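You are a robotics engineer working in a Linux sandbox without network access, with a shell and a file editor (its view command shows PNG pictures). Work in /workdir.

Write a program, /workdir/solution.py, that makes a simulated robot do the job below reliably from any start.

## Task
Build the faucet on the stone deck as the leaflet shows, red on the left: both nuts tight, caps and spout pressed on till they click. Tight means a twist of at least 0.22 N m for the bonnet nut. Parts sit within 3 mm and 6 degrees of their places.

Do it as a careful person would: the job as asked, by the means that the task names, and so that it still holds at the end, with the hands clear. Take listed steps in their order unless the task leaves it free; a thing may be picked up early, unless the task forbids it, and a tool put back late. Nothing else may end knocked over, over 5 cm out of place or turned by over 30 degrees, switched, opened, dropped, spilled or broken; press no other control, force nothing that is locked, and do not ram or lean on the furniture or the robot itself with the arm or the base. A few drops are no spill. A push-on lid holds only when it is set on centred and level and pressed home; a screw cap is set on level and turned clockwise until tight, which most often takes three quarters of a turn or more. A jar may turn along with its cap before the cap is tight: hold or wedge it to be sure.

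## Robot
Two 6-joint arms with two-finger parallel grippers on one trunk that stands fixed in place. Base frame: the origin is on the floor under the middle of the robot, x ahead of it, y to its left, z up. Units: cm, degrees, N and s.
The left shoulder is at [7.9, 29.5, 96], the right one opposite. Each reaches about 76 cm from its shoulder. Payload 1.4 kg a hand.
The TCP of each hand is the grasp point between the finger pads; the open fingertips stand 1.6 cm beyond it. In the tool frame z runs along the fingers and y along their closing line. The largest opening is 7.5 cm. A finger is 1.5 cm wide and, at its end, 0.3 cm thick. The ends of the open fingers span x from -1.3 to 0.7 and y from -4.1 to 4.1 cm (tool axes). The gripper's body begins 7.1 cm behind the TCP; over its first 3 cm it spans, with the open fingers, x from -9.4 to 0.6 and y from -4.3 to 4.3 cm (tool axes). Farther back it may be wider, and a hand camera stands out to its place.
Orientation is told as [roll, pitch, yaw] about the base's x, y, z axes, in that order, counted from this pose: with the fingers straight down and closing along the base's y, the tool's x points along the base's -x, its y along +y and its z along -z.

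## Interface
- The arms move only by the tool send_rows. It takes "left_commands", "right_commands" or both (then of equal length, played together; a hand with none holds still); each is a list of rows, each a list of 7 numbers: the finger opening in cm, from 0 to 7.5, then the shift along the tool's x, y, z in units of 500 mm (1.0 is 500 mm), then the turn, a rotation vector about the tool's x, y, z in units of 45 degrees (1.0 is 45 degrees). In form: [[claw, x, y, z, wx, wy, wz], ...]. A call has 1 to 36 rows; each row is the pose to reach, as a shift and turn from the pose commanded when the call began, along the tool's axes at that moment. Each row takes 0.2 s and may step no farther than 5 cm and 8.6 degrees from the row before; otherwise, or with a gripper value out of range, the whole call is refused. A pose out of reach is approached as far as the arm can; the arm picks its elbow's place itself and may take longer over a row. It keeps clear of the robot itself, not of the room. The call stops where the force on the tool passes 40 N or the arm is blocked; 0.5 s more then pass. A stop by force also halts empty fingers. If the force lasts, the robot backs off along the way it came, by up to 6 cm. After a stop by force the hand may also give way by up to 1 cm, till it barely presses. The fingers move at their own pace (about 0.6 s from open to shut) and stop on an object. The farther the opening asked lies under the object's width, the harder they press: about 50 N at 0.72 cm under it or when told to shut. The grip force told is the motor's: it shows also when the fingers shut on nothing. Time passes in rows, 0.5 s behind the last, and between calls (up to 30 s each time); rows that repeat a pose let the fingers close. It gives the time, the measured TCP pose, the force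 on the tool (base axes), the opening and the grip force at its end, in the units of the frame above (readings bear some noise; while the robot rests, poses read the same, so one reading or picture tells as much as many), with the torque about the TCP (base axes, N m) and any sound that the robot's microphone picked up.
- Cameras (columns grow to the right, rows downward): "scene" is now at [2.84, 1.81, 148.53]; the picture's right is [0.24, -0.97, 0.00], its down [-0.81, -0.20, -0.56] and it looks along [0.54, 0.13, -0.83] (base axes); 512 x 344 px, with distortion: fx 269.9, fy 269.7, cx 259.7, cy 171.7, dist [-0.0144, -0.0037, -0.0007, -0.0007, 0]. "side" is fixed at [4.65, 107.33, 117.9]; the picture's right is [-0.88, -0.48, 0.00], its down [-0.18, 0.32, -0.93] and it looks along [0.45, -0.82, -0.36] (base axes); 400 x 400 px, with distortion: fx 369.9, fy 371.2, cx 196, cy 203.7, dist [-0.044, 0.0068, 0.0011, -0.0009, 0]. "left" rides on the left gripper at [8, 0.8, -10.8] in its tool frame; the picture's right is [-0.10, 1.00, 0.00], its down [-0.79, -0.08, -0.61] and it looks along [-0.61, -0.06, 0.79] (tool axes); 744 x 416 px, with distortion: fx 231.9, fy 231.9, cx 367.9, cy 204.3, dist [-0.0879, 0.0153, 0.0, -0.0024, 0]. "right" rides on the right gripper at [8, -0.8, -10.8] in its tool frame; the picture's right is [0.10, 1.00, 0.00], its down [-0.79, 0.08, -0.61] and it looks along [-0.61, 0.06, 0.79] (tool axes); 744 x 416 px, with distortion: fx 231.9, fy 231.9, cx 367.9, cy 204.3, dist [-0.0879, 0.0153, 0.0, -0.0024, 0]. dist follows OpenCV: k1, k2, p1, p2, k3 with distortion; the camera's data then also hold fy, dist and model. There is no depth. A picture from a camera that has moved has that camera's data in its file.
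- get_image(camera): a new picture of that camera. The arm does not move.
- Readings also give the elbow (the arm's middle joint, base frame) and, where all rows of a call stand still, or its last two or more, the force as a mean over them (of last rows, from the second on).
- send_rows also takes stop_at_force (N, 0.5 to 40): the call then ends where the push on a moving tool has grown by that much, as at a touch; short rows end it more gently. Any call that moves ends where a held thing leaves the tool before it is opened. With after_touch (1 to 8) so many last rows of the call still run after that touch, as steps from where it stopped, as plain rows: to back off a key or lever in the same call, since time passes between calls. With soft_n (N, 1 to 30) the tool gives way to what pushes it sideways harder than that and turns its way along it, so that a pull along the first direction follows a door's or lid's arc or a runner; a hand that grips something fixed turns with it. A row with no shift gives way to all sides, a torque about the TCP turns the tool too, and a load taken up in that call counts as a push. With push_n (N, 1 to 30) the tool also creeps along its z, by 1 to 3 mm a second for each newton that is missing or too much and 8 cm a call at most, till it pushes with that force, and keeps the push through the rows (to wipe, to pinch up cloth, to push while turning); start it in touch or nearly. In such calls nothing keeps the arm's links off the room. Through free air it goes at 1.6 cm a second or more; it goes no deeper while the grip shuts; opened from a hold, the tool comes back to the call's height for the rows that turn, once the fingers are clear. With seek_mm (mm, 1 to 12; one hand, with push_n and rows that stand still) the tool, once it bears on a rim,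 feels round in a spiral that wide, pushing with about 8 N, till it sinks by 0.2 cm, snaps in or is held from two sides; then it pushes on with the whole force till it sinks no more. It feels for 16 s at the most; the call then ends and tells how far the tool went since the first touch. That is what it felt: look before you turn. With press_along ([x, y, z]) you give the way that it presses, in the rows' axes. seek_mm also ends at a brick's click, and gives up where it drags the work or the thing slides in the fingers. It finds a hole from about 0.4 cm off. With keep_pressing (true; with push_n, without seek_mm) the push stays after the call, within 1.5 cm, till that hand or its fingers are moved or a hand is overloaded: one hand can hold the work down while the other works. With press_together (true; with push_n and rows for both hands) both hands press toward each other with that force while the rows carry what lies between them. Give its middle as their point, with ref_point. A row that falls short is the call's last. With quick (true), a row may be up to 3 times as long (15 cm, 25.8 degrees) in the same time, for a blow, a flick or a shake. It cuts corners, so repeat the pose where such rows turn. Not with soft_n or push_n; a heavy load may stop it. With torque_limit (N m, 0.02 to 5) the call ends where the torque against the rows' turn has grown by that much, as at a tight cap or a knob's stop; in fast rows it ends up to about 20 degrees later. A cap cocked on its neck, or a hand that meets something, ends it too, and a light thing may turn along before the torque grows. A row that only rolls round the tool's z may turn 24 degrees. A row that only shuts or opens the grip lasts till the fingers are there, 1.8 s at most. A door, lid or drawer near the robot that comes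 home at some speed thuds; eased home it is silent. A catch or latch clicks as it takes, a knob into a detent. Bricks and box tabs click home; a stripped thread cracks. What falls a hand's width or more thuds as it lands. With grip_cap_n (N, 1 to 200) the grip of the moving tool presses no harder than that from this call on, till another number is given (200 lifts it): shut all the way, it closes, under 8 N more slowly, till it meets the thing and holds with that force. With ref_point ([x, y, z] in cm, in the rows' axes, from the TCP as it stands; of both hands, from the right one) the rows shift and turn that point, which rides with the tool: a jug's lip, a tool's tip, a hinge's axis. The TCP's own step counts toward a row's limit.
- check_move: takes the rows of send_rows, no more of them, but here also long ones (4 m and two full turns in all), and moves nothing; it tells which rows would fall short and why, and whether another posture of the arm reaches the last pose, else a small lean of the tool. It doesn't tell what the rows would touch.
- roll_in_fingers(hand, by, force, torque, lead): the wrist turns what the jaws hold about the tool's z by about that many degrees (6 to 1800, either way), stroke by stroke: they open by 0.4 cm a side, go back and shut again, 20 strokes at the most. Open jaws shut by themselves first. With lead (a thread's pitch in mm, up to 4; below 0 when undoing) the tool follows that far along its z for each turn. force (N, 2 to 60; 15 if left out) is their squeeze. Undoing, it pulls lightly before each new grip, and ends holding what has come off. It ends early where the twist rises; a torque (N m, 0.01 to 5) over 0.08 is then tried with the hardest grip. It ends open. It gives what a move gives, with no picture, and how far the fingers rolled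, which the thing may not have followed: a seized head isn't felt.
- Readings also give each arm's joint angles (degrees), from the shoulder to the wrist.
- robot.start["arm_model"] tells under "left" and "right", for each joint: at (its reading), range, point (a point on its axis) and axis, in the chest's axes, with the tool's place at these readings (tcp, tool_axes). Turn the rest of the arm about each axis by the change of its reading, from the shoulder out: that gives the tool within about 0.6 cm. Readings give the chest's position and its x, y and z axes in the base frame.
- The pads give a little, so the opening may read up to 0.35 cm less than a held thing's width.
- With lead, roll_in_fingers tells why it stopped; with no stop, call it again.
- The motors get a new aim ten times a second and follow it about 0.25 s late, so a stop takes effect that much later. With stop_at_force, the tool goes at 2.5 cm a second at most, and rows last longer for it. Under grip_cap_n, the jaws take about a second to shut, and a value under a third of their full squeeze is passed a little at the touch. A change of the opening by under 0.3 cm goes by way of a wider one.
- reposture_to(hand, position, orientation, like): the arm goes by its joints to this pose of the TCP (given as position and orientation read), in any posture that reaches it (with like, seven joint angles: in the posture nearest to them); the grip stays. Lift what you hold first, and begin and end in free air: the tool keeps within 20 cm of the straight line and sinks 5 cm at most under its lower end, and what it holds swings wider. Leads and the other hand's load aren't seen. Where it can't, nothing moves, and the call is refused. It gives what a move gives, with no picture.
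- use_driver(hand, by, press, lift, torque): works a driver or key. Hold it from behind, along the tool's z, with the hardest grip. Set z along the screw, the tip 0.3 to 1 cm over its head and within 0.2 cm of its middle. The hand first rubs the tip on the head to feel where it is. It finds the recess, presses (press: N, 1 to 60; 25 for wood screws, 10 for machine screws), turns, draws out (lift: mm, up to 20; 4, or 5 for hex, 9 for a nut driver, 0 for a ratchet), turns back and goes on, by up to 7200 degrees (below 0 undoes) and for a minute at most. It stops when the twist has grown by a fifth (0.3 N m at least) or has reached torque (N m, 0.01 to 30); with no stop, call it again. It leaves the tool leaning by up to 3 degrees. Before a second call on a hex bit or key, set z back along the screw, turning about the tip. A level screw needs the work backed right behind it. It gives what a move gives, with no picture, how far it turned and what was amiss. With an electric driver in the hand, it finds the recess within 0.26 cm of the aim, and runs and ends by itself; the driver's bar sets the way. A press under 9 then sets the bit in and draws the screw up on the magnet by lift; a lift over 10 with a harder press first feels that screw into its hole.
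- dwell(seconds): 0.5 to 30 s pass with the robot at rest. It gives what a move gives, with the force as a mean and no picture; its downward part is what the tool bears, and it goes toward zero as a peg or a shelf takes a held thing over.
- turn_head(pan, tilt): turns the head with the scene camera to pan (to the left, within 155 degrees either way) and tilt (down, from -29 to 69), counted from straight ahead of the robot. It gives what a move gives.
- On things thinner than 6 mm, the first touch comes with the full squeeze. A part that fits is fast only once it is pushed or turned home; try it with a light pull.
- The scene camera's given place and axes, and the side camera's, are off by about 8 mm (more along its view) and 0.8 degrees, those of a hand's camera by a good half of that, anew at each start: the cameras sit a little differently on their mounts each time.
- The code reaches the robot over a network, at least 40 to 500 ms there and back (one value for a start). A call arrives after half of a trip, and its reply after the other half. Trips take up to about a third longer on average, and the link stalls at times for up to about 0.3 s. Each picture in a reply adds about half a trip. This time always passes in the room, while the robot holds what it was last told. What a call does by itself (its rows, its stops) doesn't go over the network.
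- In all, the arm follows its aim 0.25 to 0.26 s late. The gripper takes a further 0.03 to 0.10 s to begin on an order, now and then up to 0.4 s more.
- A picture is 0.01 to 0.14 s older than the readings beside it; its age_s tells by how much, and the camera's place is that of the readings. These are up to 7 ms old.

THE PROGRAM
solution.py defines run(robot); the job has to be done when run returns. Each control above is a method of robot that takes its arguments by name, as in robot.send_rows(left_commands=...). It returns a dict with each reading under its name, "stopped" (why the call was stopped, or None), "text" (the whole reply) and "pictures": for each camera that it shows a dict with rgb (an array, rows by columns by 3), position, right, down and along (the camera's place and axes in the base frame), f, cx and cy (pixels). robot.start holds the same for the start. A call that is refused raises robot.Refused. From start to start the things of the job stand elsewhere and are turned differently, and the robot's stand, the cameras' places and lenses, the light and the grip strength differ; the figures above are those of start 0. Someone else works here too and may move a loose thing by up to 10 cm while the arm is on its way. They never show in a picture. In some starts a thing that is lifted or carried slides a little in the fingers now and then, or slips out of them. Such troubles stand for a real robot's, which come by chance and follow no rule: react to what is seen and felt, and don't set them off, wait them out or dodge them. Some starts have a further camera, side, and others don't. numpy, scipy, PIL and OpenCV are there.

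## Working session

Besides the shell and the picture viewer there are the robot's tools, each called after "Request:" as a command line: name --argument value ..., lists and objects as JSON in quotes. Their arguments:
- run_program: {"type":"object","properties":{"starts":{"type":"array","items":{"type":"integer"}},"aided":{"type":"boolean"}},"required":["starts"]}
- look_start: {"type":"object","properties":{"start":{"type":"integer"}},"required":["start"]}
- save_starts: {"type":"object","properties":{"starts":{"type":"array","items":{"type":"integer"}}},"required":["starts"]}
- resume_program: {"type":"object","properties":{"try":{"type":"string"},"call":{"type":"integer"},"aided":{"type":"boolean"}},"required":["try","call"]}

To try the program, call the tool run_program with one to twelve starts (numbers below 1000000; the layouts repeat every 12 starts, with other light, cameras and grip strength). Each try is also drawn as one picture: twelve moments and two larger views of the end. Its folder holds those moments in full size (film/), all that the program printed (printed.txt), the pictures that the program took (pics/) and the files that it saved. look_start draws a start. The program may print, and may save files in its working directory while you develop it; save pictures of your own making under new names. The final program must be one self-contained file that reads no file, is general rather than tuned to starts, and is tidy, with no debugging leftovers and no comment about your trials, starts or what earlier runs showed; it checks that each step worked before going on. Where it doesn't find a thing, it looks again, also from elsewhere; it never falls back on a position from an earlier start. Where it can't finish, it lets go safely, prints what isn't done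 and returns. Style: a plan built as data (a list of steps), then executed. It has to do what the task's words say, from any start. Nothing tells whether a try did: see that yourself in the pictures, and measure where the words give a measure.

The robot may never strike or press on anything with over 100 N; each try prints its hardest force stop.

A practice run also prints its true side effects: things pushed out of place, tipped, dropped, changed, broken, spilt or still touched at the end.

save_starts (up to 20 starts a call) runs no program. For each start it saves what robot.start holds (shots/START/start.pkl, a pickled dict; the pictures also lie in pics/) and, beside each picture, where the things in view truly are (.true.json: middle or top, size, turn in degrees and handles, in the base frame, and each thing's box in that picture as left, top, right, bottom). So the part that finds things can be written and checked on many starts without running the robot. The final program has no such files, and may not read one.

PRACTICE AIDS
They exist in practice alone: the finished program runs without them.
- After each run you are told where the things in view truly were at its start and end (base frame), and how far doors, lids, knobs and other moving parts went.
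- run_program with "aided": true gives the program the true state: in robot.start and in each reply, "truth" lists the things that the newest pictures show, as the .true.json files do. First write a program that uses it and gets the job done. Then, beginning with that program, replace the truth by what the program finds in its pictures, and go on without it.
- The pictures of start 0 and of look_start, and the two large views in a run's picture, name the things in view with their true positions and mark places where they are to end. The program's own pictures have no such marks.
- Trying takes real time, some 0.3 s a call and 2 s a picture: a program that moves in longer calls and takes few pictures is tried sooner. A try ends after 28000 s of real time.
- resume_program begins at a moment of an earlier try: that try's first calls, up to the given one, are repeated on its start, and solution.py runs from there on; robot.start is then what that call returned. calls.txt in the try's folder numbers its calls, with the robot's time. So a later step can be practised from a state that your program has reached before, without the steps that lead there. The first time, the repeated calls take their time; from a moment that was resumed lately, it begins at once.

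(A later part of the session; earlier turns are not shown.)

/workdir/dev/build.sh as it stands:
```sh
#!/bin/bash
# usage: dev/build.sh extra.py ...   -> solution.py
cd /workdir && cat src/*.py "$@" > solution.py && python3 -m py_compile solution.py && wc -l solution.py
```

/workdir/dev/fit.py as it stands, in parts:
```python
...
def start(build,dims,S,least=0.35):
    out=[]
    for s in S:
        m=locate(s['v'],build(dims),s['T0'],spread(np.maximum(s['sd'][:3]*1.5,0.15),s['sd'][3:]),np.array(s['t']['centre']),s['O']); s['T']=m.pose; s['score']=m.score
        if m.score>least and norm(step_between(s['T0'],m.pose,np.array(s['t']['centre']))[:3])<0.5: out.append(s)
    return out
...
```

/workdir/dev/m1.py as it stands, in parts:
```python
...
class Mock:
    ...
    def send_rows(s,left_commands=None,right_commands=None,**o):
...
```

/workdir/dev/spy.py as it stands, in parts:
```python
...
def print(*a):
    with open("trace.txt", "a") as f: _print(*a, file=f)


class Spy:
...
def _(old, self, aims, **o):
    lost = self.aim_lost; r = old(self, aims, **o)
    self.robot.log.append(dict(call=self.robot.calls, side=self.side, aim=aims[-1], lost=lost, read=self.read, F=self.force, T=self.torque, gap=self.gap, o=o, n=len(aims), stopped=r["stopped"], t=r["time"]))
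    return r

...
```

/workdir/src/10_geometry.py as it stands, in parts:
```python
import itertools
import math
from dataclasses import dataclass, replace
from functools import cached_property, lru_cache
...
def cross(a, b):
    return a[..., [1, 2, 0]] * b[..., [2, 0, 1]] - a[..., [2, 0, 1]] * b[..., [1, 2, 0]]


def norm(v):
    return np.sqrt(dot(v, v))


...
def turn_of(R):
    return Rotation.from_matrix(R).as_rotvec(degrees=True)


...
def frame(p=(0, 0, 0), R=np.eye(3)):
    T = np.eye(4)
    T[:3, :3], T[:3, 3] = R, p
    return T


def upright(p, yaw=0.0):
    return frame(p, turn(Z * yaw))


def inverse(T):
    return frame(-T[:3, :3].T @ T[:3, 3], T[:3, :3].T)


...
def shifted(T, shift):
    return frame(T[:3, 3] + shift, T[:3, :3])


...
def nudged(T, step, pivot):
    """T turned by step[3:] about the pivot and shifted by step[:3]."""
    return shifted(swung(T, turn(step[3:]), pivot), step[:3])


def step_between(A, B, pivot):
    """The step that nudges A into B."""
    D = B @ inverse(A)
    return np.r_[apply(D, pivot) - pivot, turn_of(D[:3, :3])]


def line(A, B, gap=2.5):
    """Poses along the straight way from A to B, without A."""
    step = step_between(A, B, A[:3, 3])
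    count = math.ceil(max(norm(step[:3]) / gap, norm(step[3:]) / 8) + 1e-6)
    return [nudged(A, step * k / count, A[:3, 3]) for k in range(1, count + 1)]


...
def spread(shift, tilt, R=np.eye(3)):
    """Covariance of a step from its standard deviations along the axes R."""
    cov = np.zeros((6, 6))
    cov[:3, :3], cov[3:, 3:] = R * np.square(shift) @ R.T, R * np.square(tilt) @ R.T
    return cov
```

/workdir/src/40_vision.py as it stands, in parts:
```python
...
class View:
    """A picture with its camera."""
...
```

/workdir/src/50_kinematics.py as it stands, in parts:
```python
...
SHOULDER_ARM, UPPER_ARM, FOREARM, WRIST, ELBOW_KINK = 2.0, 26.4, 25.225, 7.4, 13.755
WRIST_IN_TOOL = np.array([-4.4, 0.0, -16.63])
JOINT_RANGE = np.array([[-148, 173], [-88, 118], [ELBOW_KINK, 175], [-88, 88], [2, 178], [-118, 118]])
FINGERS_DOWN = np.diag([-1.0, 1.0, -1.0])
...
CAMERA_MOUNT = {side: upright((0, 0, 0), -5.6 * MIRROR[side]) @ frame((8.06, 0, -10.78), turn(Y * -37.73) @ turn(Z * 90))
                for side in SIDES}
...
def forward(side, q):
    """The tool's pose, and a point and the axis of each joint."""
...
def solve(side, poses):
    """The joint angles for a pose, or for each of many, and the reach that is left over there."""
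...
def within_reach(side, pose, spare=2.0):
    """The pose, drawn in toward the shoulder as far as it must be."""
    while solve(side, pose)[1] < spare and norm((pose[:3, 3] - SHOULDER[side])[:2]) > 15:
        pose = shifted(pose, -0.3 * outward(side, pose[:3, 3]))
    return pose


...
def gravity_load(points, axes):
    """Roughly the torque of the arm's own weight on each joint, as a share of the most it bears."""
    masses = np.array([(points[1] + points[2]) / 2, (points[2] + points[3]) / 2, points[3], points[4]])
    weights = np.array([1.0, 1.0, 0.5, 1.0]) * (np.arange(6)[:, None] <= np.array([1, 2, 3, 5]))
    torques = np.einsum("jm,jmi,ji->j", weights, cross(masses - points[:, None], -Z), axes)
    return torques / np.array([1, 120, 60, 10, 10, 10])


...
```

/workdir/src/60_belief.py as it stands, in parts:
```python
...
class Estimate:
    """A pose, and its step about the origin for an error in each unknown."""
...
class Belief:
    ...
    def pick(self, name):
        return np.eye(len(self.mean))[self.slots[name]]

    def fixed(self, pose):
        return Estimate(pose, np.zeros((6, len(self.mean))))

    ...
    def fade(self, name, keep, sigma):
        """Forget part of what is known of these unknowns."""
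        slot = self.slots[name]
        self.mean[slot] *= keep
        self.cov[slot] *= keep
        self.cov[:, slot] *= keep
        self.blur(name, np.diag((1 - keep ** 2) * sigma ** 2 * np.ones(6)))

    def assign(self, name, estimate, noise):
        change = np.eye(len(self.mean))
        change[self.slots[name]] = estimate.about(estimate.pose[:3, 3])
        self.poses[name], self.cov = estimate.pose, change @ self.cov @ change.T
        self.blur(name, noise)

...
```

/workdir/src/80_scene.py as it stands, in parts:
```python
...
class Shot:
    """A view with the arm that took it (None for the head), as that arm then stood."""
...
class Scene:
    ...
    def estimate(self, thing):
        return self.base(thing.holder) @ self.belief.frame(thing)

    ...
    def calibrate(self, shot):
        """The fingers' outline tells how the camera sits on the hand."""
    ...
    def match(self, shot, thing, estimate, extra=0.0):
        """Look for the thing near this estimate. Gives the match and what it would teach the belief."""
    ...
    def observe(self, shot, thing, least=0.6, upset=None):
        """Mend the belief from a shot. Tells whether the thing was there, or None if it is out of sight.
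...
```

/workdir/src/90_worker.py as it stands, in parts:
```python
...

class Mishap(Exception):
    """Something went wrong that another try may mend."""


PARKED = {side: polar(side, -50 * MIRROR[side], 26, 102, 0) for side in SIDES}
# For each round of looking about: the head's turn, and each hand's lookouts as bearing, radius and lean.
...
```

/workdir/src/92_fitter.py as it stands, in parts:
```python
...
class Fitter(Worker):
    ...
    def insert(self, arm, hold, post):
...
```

```bash
cd /workdir; cut -c1-330 runs/016_start9/trace.txt
```

```text
   learn True
pace 3.5 dev [0.42 0.12 0.62] [ 0.97 -1.74 -1.06] F [-9.8 -3.9 -2.8] q [27.3, 52.9, 0.0, 37.0, 38.3, 104.0, 14.9] t 13.1
    read [63.71 -3.38 99.86] deck off [-0.81  0.73 -1.74] 0.24
    read [63.51 -3.48 99.33] deck off [4.21 1.81 1.99] 0.26
    read [63.56 -3.45 99.49] deck off [1.55 0.29 0.28] 0.84
pace 4.5 dev [0.29 0.17 0.72] [ 0.91 -1.64 -0.64] F [-10.4  -4.8  -4.1] q [27.4, 52.5, 0.0, 37.5, 38.3, 103.8, 14.7] t 22.2
    read [63.66 -3.34 99.6 ] deck off [-0.17  1.42 -2.25] 0.23
    read [63.48 -3.41 99.43] deck off [3.74 1.38 2.31] 0.36
    read [63.54 -3.39 99.59] deck off [1.5  0.26 0.27] 0.84
pace 2.0 dev [0.4  0.19 0.75] [ 1.22 -1.72 -1.04] F [-9.2 -4.8 -2.6] q [27.4, 53.1, 0.0, 36.4, 38.7, 103.9, 15.2] t 32.0
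    read [63.68 -3.31 99.93] deck off [-1.04  1.7  -1.29] 0.22
    read [63.47 -3.4  99.38] deck off [3.97 1.51 2.46] 0.35
    read [63.53 -3.38 99.57] deck off [1.6  0.29 0.29] 0.84
at P dev [0.27 0.11 0.1 ] [ 0.2  -0.86 -0.67] F [7. 1. 1.] q [11.3, 20.2, 0.0, 85.0, 38.7, 90.0, 0.5] t 38.8
    [23] every row is in reach
every row is in reach
desynced dev [-1.58  0.23 -1.19] [ 0.09  1.15 -3.3 ] F [8.3 1.  0.9] q [12.2, 18.0, 0.0, 89.9, 38.0, 91.7, 3.6] t 40.3
repostured dev [0.32 0.02 0.26] [ 0.39 -1.03 -1.25] F [-6.2 -0.2 -2.5] q [11.2, 20.1, 0.0, 84.7, 38.8, 90.0, 0.9] t 41.3 rque: [-0.01, -0.08, -0.09]
right_finger_gap: 7.5
right_gripper_force: 0.1
right_joint angles: [11.2, 20.1, 0.0, 84.7, 38.8, 90.0, 0.9]
right_elbow: [16.9, -27.9, 120.81]
chest position: [-0.02, -0.01, 95.99]
chest axes: [[1.0, 0.0, 0.0], [0.0, 1.0, 0.0], [0.0, 0.0, 1.0]]
head pan, tilt: [0.2, 51.8]
  moved dev [ 0.29 -0.1   0.24] [-0.44 -0.54  0.72] F [-7.   4.  -1.7] q [-28.8, 20.4, 0.0, 84.1, 39.5, 89.2, -0.8] t 44.1
  moved dev [ 0.09 -0.06  0.33] [ 0.16 -0.66 -0.57] F [-7.  -0.9 -2.6] q [11.1, 19.8, 0.0, 84.8, 39.4, 89.7, 0.2] t 47.0
desynced dev [-1.75  0.18 -1.09] [-0.11  1.32 -2.91] F [7.2 0.7 2.3] q [12.2, 17.8, 0.0, 89.9, 38.4, 91.6, 3.2] t 48.0
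repostured dev [0.22 0.02 0.11] [ 0.15 -0.48 -0.54] F [ 0.4 -1.2  0.3] q [12.2, 17.8, 0.0, 89.8, 38.0, 91.9, 3.7] t 49.0 que: [0.05, -0.05, -0.09]
right_finger_gap: 7.5
right_gripper_force: 0.1
right_joint angles: [12.2, 17.8, 0.0, 89.8, 38.0, 91.9, 3.7]
right_elbow: [15.91, -27.91, 121.09]
chest position: [-0.02, -0.01, 95.99]
chest axes: [[1.0, 0.0, 0.0], [0.0, 1.0, 0.0], [0.0, 0.0, 1.0]]
head pan, tilt: [0.2, 51.8]
  moved dev [ 0.01 -0.13  0.27] [-0.42 -0.32 -0.54] F [-6.   3.2 -2.4] q [-28.9, 20.1, 0.0, 84.5, 39.7, 89.9, 0.0] t 52.0
  moved dev [0.17 0.14 0.35] [ 0.16 -0.66 -0.57] F [-7.7 -1.7 -3.2] q [11.3, 20.1, 0.0, 84.3, 39.7, 89.9, 0.4] t 54.8
    press[32] 3  F [-0.9  0.1  2.7] gap 7.5 foot 
pressed time: 56.7
left_position: [22.67, 50.13, 101.93]
left_orientation: [0.0, -0.2, 49.7]
left_ft_force: [2.3, 2.5, 2.0]
left_mean force: [2.41, 2.98, 2.17]
left_ft_torque: [0.01, 0.04, -0.04]
left_finger_gap: 7.5
left_gripper_force: 0.0
left_joint angles: [-50.3, 7.7, 0.0, 87.4, 84.7, 90.0, -0.6]
left_elbow: [9.51, 34.19, 122.21]
right_position: [51.57, -20.88, 97.35]
right_orientation: [0.4, -34.9, 10.7]
right_ft_force: [-0.9, 0.1, 2.7]
right_mean force: [0.69, 0.24, 2.39]
right_ft_torque: [-0.05, 0.12, -0.08]
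right_finger_gap: 7.5
right_gripper_force: 0.0
right_joint angles: [11.2, 20.2, 0.0, 86.2, 38.6, 89.8, 0.4]
right_elbow: [16.9, -27.82, 120.82]
right joints allow a turn about the tool's z of: [120.0, -120.0]
chest position: [-0.02, -0.01, 95.99]
chest axes: [[1.0, 0.0, 0.0], [0.0, 1.0, 0.0], [0.0, 0.0, 1.0]]
head pan, tilt: [0.2, 51.8]
dev [ 0. -0.  0.] [-0.03  0.32 -0.67] F [-0.9  0.1  2.7] q [11.2, 20.2, 0.0, 86.2, 38.6, 89.8, 0.4] t 56.7
still dev [ 0.03 -0.01 -0.06] [-0.01  0.22 -0.67] F [-0.3  0.4  2.8] q [11.2, 20.2, 0.0, 86.4, 38.3, 89.8, 0.4] t 57.9
    [34] stopped in row 1 (right hand): the force on the tool changed by as much as was asked; the commanded pose now lies on the row's line, as far along as the tool got
saf dev [ 0.09  0.03 -0.29] [ 0.01  0.12 -0.67] F [-7.4 -1.2 -2. ] q [11.2, 20.3, 0.0, 86.3, 38.4, 89.9, 0.4] t 59.1
```

```bash
cd /workdir; cp -r src src_ctx5
cat > src/70_arm.py <<'E'


# ----------------------------------------------------------------------------------------------
# An arm. Poses handed to it are true poses: it takes out what is known of its own errors.
# ----------------------------------------------------------------------------------------------

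SLACK = 0.1  # what a move adds to a joint's error
FULLY_OPEN = 7.5
EASING = np.array([0.1, 0.3, 0.55, 0.8])  # the first and last rows' shares of the full speed: the links are springy


class Mishap(Exception):
    """Something went wrong that another try may mend."""


class Arm:
    UNKNOWNS = ("offset", "flex", "slack", "mount")

    def __init__(self, robot, belief, side):
        self.robot, self.belief, self.side = robot, belief, side
        self.q, self.sounds = np.zeros(6), []
        self.take(robot.start)
        self.aim, self.aim_lost, self.claw = self.read, False, min(self.gap, FULLY_OPEN)
        belief.fade((side, "offset"), 0.0, 1.3)
        belief.fade((side, "flex"), 0.0, 0.8)
        belief.assign((side, "mount"), belief.fixed(CAMERA_MOUNT[side]), spread(0.42, 0.33))

    def take(self, reply):
        side = self.side
        axes = Rotation.from_euler("xyz", reply[side + "_orientation"], degrees=True).as_matrix() @ FINGERS_DOWN
        self.moved_to(frame(reply[side + "_position"], axes))
        self.gap, self.angles = reply[side + "_finger_gap"], reply[side + "_joint angles"]
        self.force, self.torque = np.array(reply[side + "_ft_force"]), np.array(reply[side + "_ft_torque"])
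        self.sounds += re.findall(r"\b(snap|pop)\b", reply.get("text", ""))

    def moved_to(self, read):
        before, self.read, self.q = self.q, read, solve(self.side, read)[0]
        self.belief.fade((self.side, "slack"), math.exp(-norm(self.q - before) / 15), SLACK)

    def errors(self, q):
        """How the joints' errors at this posture follow from the unknowns."""
        offset, flex, slack = (self.belief.pick((self.side, name)) for name in self.UNKNOWNS[:3])
        return offset + gravity_load(*forward(self.side, q)[1:])[:, None] * flex + slack

    def hand(self, q=None):
        q = self.q if q is None else q
        errors = self.errors(q)
        pose, points, axes = forward(self.side, q + errors @ self.belief.mean)
        return Estimate(pose, np.c_[np.radians(cross(points, axes)), axes].T @ errors)

    def joints_for(self, pose):
        q, spare = solve(self.side, pose)
        if spare < min(LEAST_SPARE, solve(self.side, self.hand().pose)[1] - 0.05):
            raise Mishap(f"the {self.side} arm would be stretched too far")
        return q - self.errors(q) @ self.belief.mean

    def play(self, aims, **options):
        """Send poses, as the motors count them, as rows. Tells why they were cut short, if they were."""
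        for first in range(0, len(aims), 36):
            batch = aims[first:first + 36]
            steps = [inverse(self.aim) @ aim for aim in batch]
            rows = [[float(v) for v in (self.claw, *step[:3, 3] / 50, *turn_of(step[:3, :3]) / 45)] for step in steps]
            reply = self.robot.send_rows(**{self.side + "_commands": rows}, **options)
            self.take(reply)
            self.aim = batch[-1]
            if "push_n" in options:
                self.aim, self.aim_lost = frame(self.read[:3, 3], self.aim[:3, :3]), True
            short = step_between(self.aim, self.read, self.aim[:3, 3])
            if reply["stopped"] or norm(short[:3]) > 2.0 or norm(short[3:]) > 8:
                self.aim, self.aim_lost = self.read, True
                return reply["stopped"] or f"the {self.side} hand fell short"
        return None

    def find_aim(self):
        """Rows count from the commanded pose. Where a stop or a push has left that unknown, set it anew."""
        if self.aim_lost:
            self.aim, self.aim_lost = self.read, False
            angles = Rotation.from_matrix(self.read[:3, :3] @ FINGERS_DOWN).as_euler("xyz", degrees=True)
            with contextlib.suppress(self.robot.Refused):
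                self.take(self.robot.reposture_to(hand=self.side, position=self.read[:3, 3].tolist(),
                                                  orientation=angles.tolist(), like=self.angles))

    def follow(self, postures, pace=4.5, **options):
        """Pass through joint postures, easing off and in, at up to pace cm a row."""
        postures = np.array([solve(self.side, self.aim)[0], *postures])
        aims = [forward(self.side, q)[0] for q in postures]
        steps = np.array([step_between(a, b, a[:3, 3]) for a, b in zip(aims, aims[1:])])
        bends = abs(np.diff(postures[:, :3], axis=0)).max(1)
        marks = np.r_[0, np.cumsum(np.max([norm(steps[:, :3]) / pace, norm(steps[:, 3:]) / 8, bends / pace / 1.3], axis=0) + 1e-6)]
        for count in itertools.count(1):
            speeds = np.append(EASING, 1)[np.minimum(np.minimum(np.arange(count), np.arange(count)[::-1]), len(EASING))]
            if speeds.sum() >= marks[-1]:
                break
        passed = np.cumsum(speeds) / speeds.sum() * marks[-1]
        rows = np.transpose([np.interp(passed, marks, angles) for angles in postures.T])
        return self.play([forward(self.side, q)[0] for q in rows], **options)

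    def glide(self, goal, pace=2.5, **options):
        """Move in a straight line."""
        return self.follow([self.joints_for(pose) for pose in line(self.hand().pose, goal)], pace, **options)

    def nudge(self, shift, spin=(0, 0, 0), pivot=None, rows=1, rest=0, **options):
        """Move on from the present aim, so that the joints' trailing is kept as it is."""
        hand = self.hand().pose
        moved = [nudged(hand, np.r_[shift, spin] * min(k / rows, 1), hand[:3, 3] if pivot is None else pivot)
                 for k in range(1, rows + rest + 1)]
        q_aim = solve(self.side, self.aim)[0] - self.joints_for(hand)
        return self.play([forward(self.side, q_aim + self.joints_for(pose))[0] for pose in moved], **options)

    def grip(self, claw, rows=1, **options):
        self.claw = claw
        return self.play([self.aim] * rows, **options)

    def press(self, force, rows, way=-Z, **options):
        return self.play([self.aim] * rows, push_n=force, press_along=(way @ self.hand().pose[:3, :3]).tolist(), **options)

    def look(self):
        """A picture from the hand. Its camera's place is the newest reading of the hand's."""
        view = View(self.robot.get_image(camera=self.side)["pictures"][self.side])
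        self.moved_to(view.pose @ inverse(CAMERA_MOUNT[self.side]))
        return view
E
python3 - <<'E'
import re
p='/workdir/src/10_geometry.py'; s=open(p).read()
s=s.replace("import itertools\nimport math\n","import contextlib\nimport itertools\nimport math\nimport re\n"); open(p,'w').write(s)
p='/workdir/src/50_kinematics.py'; s=open(p).read()
s=s.replace("JOINT_RANGE = np.array([[-148, 173], [-88, 118], [ELBOW_KINK, 175], [-88, 88], [2, 178], [-118, 118]])",
"JOINT_RANGE = np.array([[-148, 173], [-88, 118], [ELBOW_KINK, 155], [-88, 88], [2, 178], [-118, 118]])\nLEAST_SPARE = 0.55  # with less reach left over, the elbow may snap through")
open(p,'w').write(s)
p='/workdir/src/90_worker.py'; s=open(p).read()
s=s.replace('''class Mishap(Exception):
    """Something went wrong that another try may mend."""


''','').replace("26, 102, 0) for side","28, 101, 12) for side")
open(p,'w').write(s)
E
cat > dev/x8.py <<'E'


def run(robot):
    r = Spy(robot); start = int(os.getcwd().split("start")[-1]); w = Fitter(r); r.worker = w; sc = w.scene; arm = w.arms["right"]
    try:
        t = next(t for t in robot.start["truth"] if t["name"] == "faucet deck")
        sc.belief.assign(sc.deck, sc.belief.fixed(upright((*t["centre"][:2], 74), t["yaw"] + 90)), spread((1, 1, 0.05), (0.1, 0.1, 1)))
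        w.arms["left"].glide(PARKED["left"], 4.5)
        A = forward("right", [39, 22, 94, 49, 139, 78])[0]; B = forward("right", [27, 53, 44, 33, 103, 14])[0]
        A, B = shifted(A, Z * 3), shifted(B, Z * 3 - X * 0.5); C = within_reach("right", B, 11)
        def series(tag, n=7):
            t0 = r.time; shots = []
            for k in range(n):
                if k == n - 1: r.dwell(seconds=2.5)
                shots.append((Shot(arm.look(), arm, arm.q, arm.gap), r.pic["age_s"]))
            sc.calibrate(shots[-1][0]); sc.observe(shots[-1][0], sc.deck); out = []
            for shot, age in shots:
                m, _ = sc.match(shot, sc.deck, sc.estimate(sc.deck), spread(1.0, 1))
                out.append(f"{(m.pose - sc.pose(sc.deck))[2, 3]:.2f}" + "?" * (m.score < 0.5))
            print(tag, r.log[-1]["n"], "rows:", " ".join(out))
        arm.glide(C, 4.5); series("C", 2)
        arm.glide(A, 4.5); arm.glide(B, 3.5); series("A>B 3.5")
        arm.glide(shifted(B, -Z * 2.1), 1.0); series("down 2")
        arm.nudge(-Z * 0.5, rows=2); series("nudge")
        arm.glide(PARKED["right"], 4.5); arm.glide(shifted(C, Z * 8), 4.5); arm.glide(C, 4.5); series("C down 8")
        arm.glide(PARKED["right"], 4.5); arm.glide(C, 4.5); series("P>C")
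        arm.glide(shifted(B, Z * 5 - X * 2), 4.5);  arm.glide(B, 3.5); series("B down 5")
    except Exception: print(traceback.format_exc())
E
python3 - <<'E'
p='/workdir/dev/spy.py'; s=open(p).read()
s=s.replace('o=o, n=len(aims), stopped=r["stopped"], t=r["time"]))','o=o, n=len(aims), stopped=r, t=self.robot.time))')
open(p,'w').write(s)
E
dev/build.sh dev/spy.py dev/x8.py; python3 -c "
import sys; sys.path.insert(0,'dev')
from lib import *
print(solve('left',PARKED['left']))"; cat runs/016_start9/calls.txt | sed -n 5,9p
```

```text
2017 solution.py
(array([-50.  ,   0.57,  96.3 ,  71.12,  90.  ,  -0.  ]), np.float64(12.817785187262267))
5 13.1 s send_rows
6 13.3 s get_image
7 14.0 s get_image
8 16.2 s dwell
9 16.5 s get_image
```

Request:
run_program --starts '[9]' --aided true

```text
start 9: the program ran to its end; ended at 11 s after 5 calls; force stops 0; side effects: none; picture: runs/017_start9/film.png
truly, at the start (base frame, cm): faucet deck middle [66.1, 6.7, 80.2], turned -85.0 degrees; red cartridge middle [51.5, 15.7, 77.9], turned -14.0 degrees; tall handle base middle [48.7, 7.5, 76.3], turned -118.0 degrees; cross handle middle [47.7, 24.5, 75.1], turned -105.0 degrees; blue cartridge middle [45.3, -29.1, 77.9], turned 76.0 degrees; tall handle base middle [53.4, -44.1, 76.3], turned -72.0 degrees; cross handle middle [45.9, -12.7, 75.2], turned 45.0 degrees; spout gasket middle [69.0, 46.4, 75.5], turned -93.0 degrees; low spout base middle [55.0, 32.9, 75.4], turned -1.0 degrees; lift rod middle [58.0, -32.5, 79.1], turned -89.0 degrees; bonnet nut middle [62.6, 31.6, 75.3], turned 179.0 degrees; red index cap middle [53.5, 44.4, 75.1], turned 43.0 degrees; bonnet nut middle [61.2, -22.7, 75.3], turned 168.0 degrees; blue index cap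 middle [50.9, -28.9, 75.1], turned -89.0 degrees; gooseneck spout middle [69.8, -31.8, 81.4], turned -89.0 degrees; white rod cap middle [45.6, -44.5, 75.1], turned 151.0 degrees
truly, at the end (base frame, cm): faucet deck middle [66.1, 6.7, 80.2], turned -85.0 degrees; red cartridge middle [51.5, 15.7, 77.9], turned -14.0 degrees; tall handle base middle [48.7, 7.5, 76.3], turned -118.0 degrees; cross handle middle [47.7, 24.5, 75.1], turned -105.0 degrees; blue cartridge middle [45.3, -29.1, 77.9], turned 76.0 degrees; tall handle base middle [53.4, -44.1, 76.3], turned -72.0 degrees; cross handle middle [45.9, -12.7, 75.2], turned 45.0 degrees; spout gasket middle [69.0, 46.4, 75.5], turned -93.0 degrees; low spout base middle [55.0, 32.9, 75.4], turned -1.0 degrees; lift rod middle [58.0, -32.5, 79.1], turned -89.0 degrees; bonnet nut middle [62.6, 31.6, 75.3], turned 179.0 degrees; red index cap middle [53.5, 44.4, 75.1], turned 43.0 degrees; bonnet nut middle [61.2, -22.7, 75.3], turned 168.0 degrees; blue index cap middle [50.9, -28.9, 75.1], turned -89.0 degrees; gooseneck spout middle [69.8, -31.8, 81.4], turned -89.0 degrees; white rod cap middle [45.6, -44.5, 75.1], turned 151.0 degrees
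```

```bash
cd /workdir; cut -c1-330 runs/017_start9/trace.txt; sed -n 6,16p runs/017_start9/calls.txt | tr '\n' ';'
```

```text
Traceback (most recent call last):
  File "solution.py", line 2010, in run
    arm.glide(C, 4.5); series("C", 2)
                       ~~~~~~^^^^^^^^
  File "solution.py", line 2008, in series
    out.append(f"{(m.pose - sc.pose(sc.deck))[2, 3]:.2f}" + "?" * (m.score < 0.5))
                                                            ~~~~^~~~~~~~~~~~~~~~~
TypeError: can't multiply sequence by non-int of type 'numpy.bool'
```

```bash
cd /workdir; sed -i 's/"?" \* (m.score < 0.5)/"?" * int(m.score < 0.5)/' dev/x8.py; dev/build.sh dev/spy.py dev/x8.py
```

```text
2017 solution.py
```

Request:
run_program --starts '[9]' --aided true

```text
start 9: the program ran to its end; ended at 81 s after 54 calls; force stops 0; side effects: none; picture: runs/018_start9/film.png
truly, at the start (base frame, cm): faucet deck middle [66.1, 6.7, 80.2], turned -85.0 degrees; red cartridge middle [51.5, 15.7, 77.9], turned -14.0 degrees; tall handle base middle [48.7, 7.5, 76.3], turned -118.0 degrees; cross handle middle [47.7, 24.5, 75.1], turned -105.0 degrees; blue cartridge middle [45.3, -29.1, 77.9], turned 76.0 degrees; tall handle base middle [53.4, -44.1, 76.3], turned -72.0 degrees; cross handle middle [45.9, -12.7, 75.2], turned 45.0 degrees; spout gasket middle [69.0, 46.4, 75.5], turned -93.0 degrees; low spout base middle [55.0, 32.9, 75.4], turned -1.0 degrees; lift rod middle [58.0, -32.5, 79.1], turned -89.0 degrees; bonnet nut middle [62.6, 31.6, 75.3], turned 179.0 degrees; red index cap middle [53.5, 44.4, 75.1], turned 43.0 degrees; bonnet nut middle [61.2, -22.7, 75.3], turned 168.0 degrees; blue index cap middle [50.9, -28.9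, 75.1], turned -89.0 degrees; gooseneck spout middle [69.8, -31.8, 81.4], turned -89.0 degrees; white rod cap middle [45.6, -44.5, 75.1], turned 151.0 degrees
truly, at the end (base frame, cm): faucet deck middle [66.1, 6.7, 80.2], turned -85.0 degrees; red cartridge middle [51.5, 15.7, 77.9], turned -14.0 degrees; tall handle base middle [48.7, 7.5, 76.3], turned -118.0 degrees; cross handle middle [47.7, 24.5, 75.1], turned -105.0 degrees; blue cartridge middle [45.3, -29.1, 77.9], turned 76.0 degrees; tall handle base middle [53.4, -44.1, 76.3], turned -72.0 degrees; cross handle middle [45.9, -12.7, 75.2], turned 45.0 degrees; spout gasket middle [69.0, 46.4, 75.5], turned -93.0 degrees; low spout base middle [55.0, 32.9, 75.4], turned -1.0 degrees; lift rod middle [58.0, -32.5, 79.1], turned -89.0 degrees; bonnet nut middle [62.6, 31.6, 75.3], turned 179.0 degrees; red index cap middle [53.5, 44.4, 75.1], turned 43.0 degrees; bonnet nut middle [61.2, -22.7, 75.3], turned 168.0 degrees; blue index cap middle [50.9, -28.9, 75.1], turned -89.0 degrees; gooseneck spout middle [69.8, -31.8, 81.4], turned -89.0 degrees; white rod cap middle [45.6, -44.5, 75.1], turned 151.0 degrees
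```

```bash
cd /workdir; cut -c1-330 runs/018_start9/trace.txt; sed -n 6,16p runs/018_start9/calls.txt | tr '\n' ';'
```

```text
C 11 rows: 0.05 0.05
A>B 3.5 17 rows: 1.60 0.06 0.07 0.06 0.07 0.07 0.06
down 2 11 rows: -0.08 -0.09 -0.08 -0.08 -0.08 -0.09 -0.10
nudge 2 rows: -0.02 -0.02 -0.03 -0.03 -0.03 -0.03 -0.03
C down 8 8 rows: 0.09 0.08 0.08 0.07 0.07 0.07 0.07
P>C 20 rows: 0.03 0.02 0.02 0.03 0.03 0.02 0.03
Traceback (most recent call last):
  File "solution.py", line 2016, in run
    arm.glide(shifted(B, Z * 5 - X * 2), 4.5);  arm.glide(B, 3.5); series("B down 5")
    ~~~~~~~~~^^^^^^^^^^^^^^^^^^^^^^^^^^^^^^^^
  File "solution.py", line 917, in glide
    return self.follow([self.joints_for(pose) for pose in line(self.hand().pose, goal)], pace, **options)
                        ~~~~~~~~~~~~~~~^^^^^^
  File "solution.py", line 871, in joints_for
    raise Mishap(f"the {self.side} arm would be stretched too far")
<run_path>.Mishap: the right arm would be stretched too far

6 14.1 s send_rows;7 18.4 s send_rows;8 18.7 s get_image;9 19.1 s get_image;10 19.6 s get_image;11 20.1 s get_image;12 20.5 s get_image;13 21.0 s get_image;14 24.5 s dwell;15 24.8 s get_image;16 28.8 s send_rows;
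```

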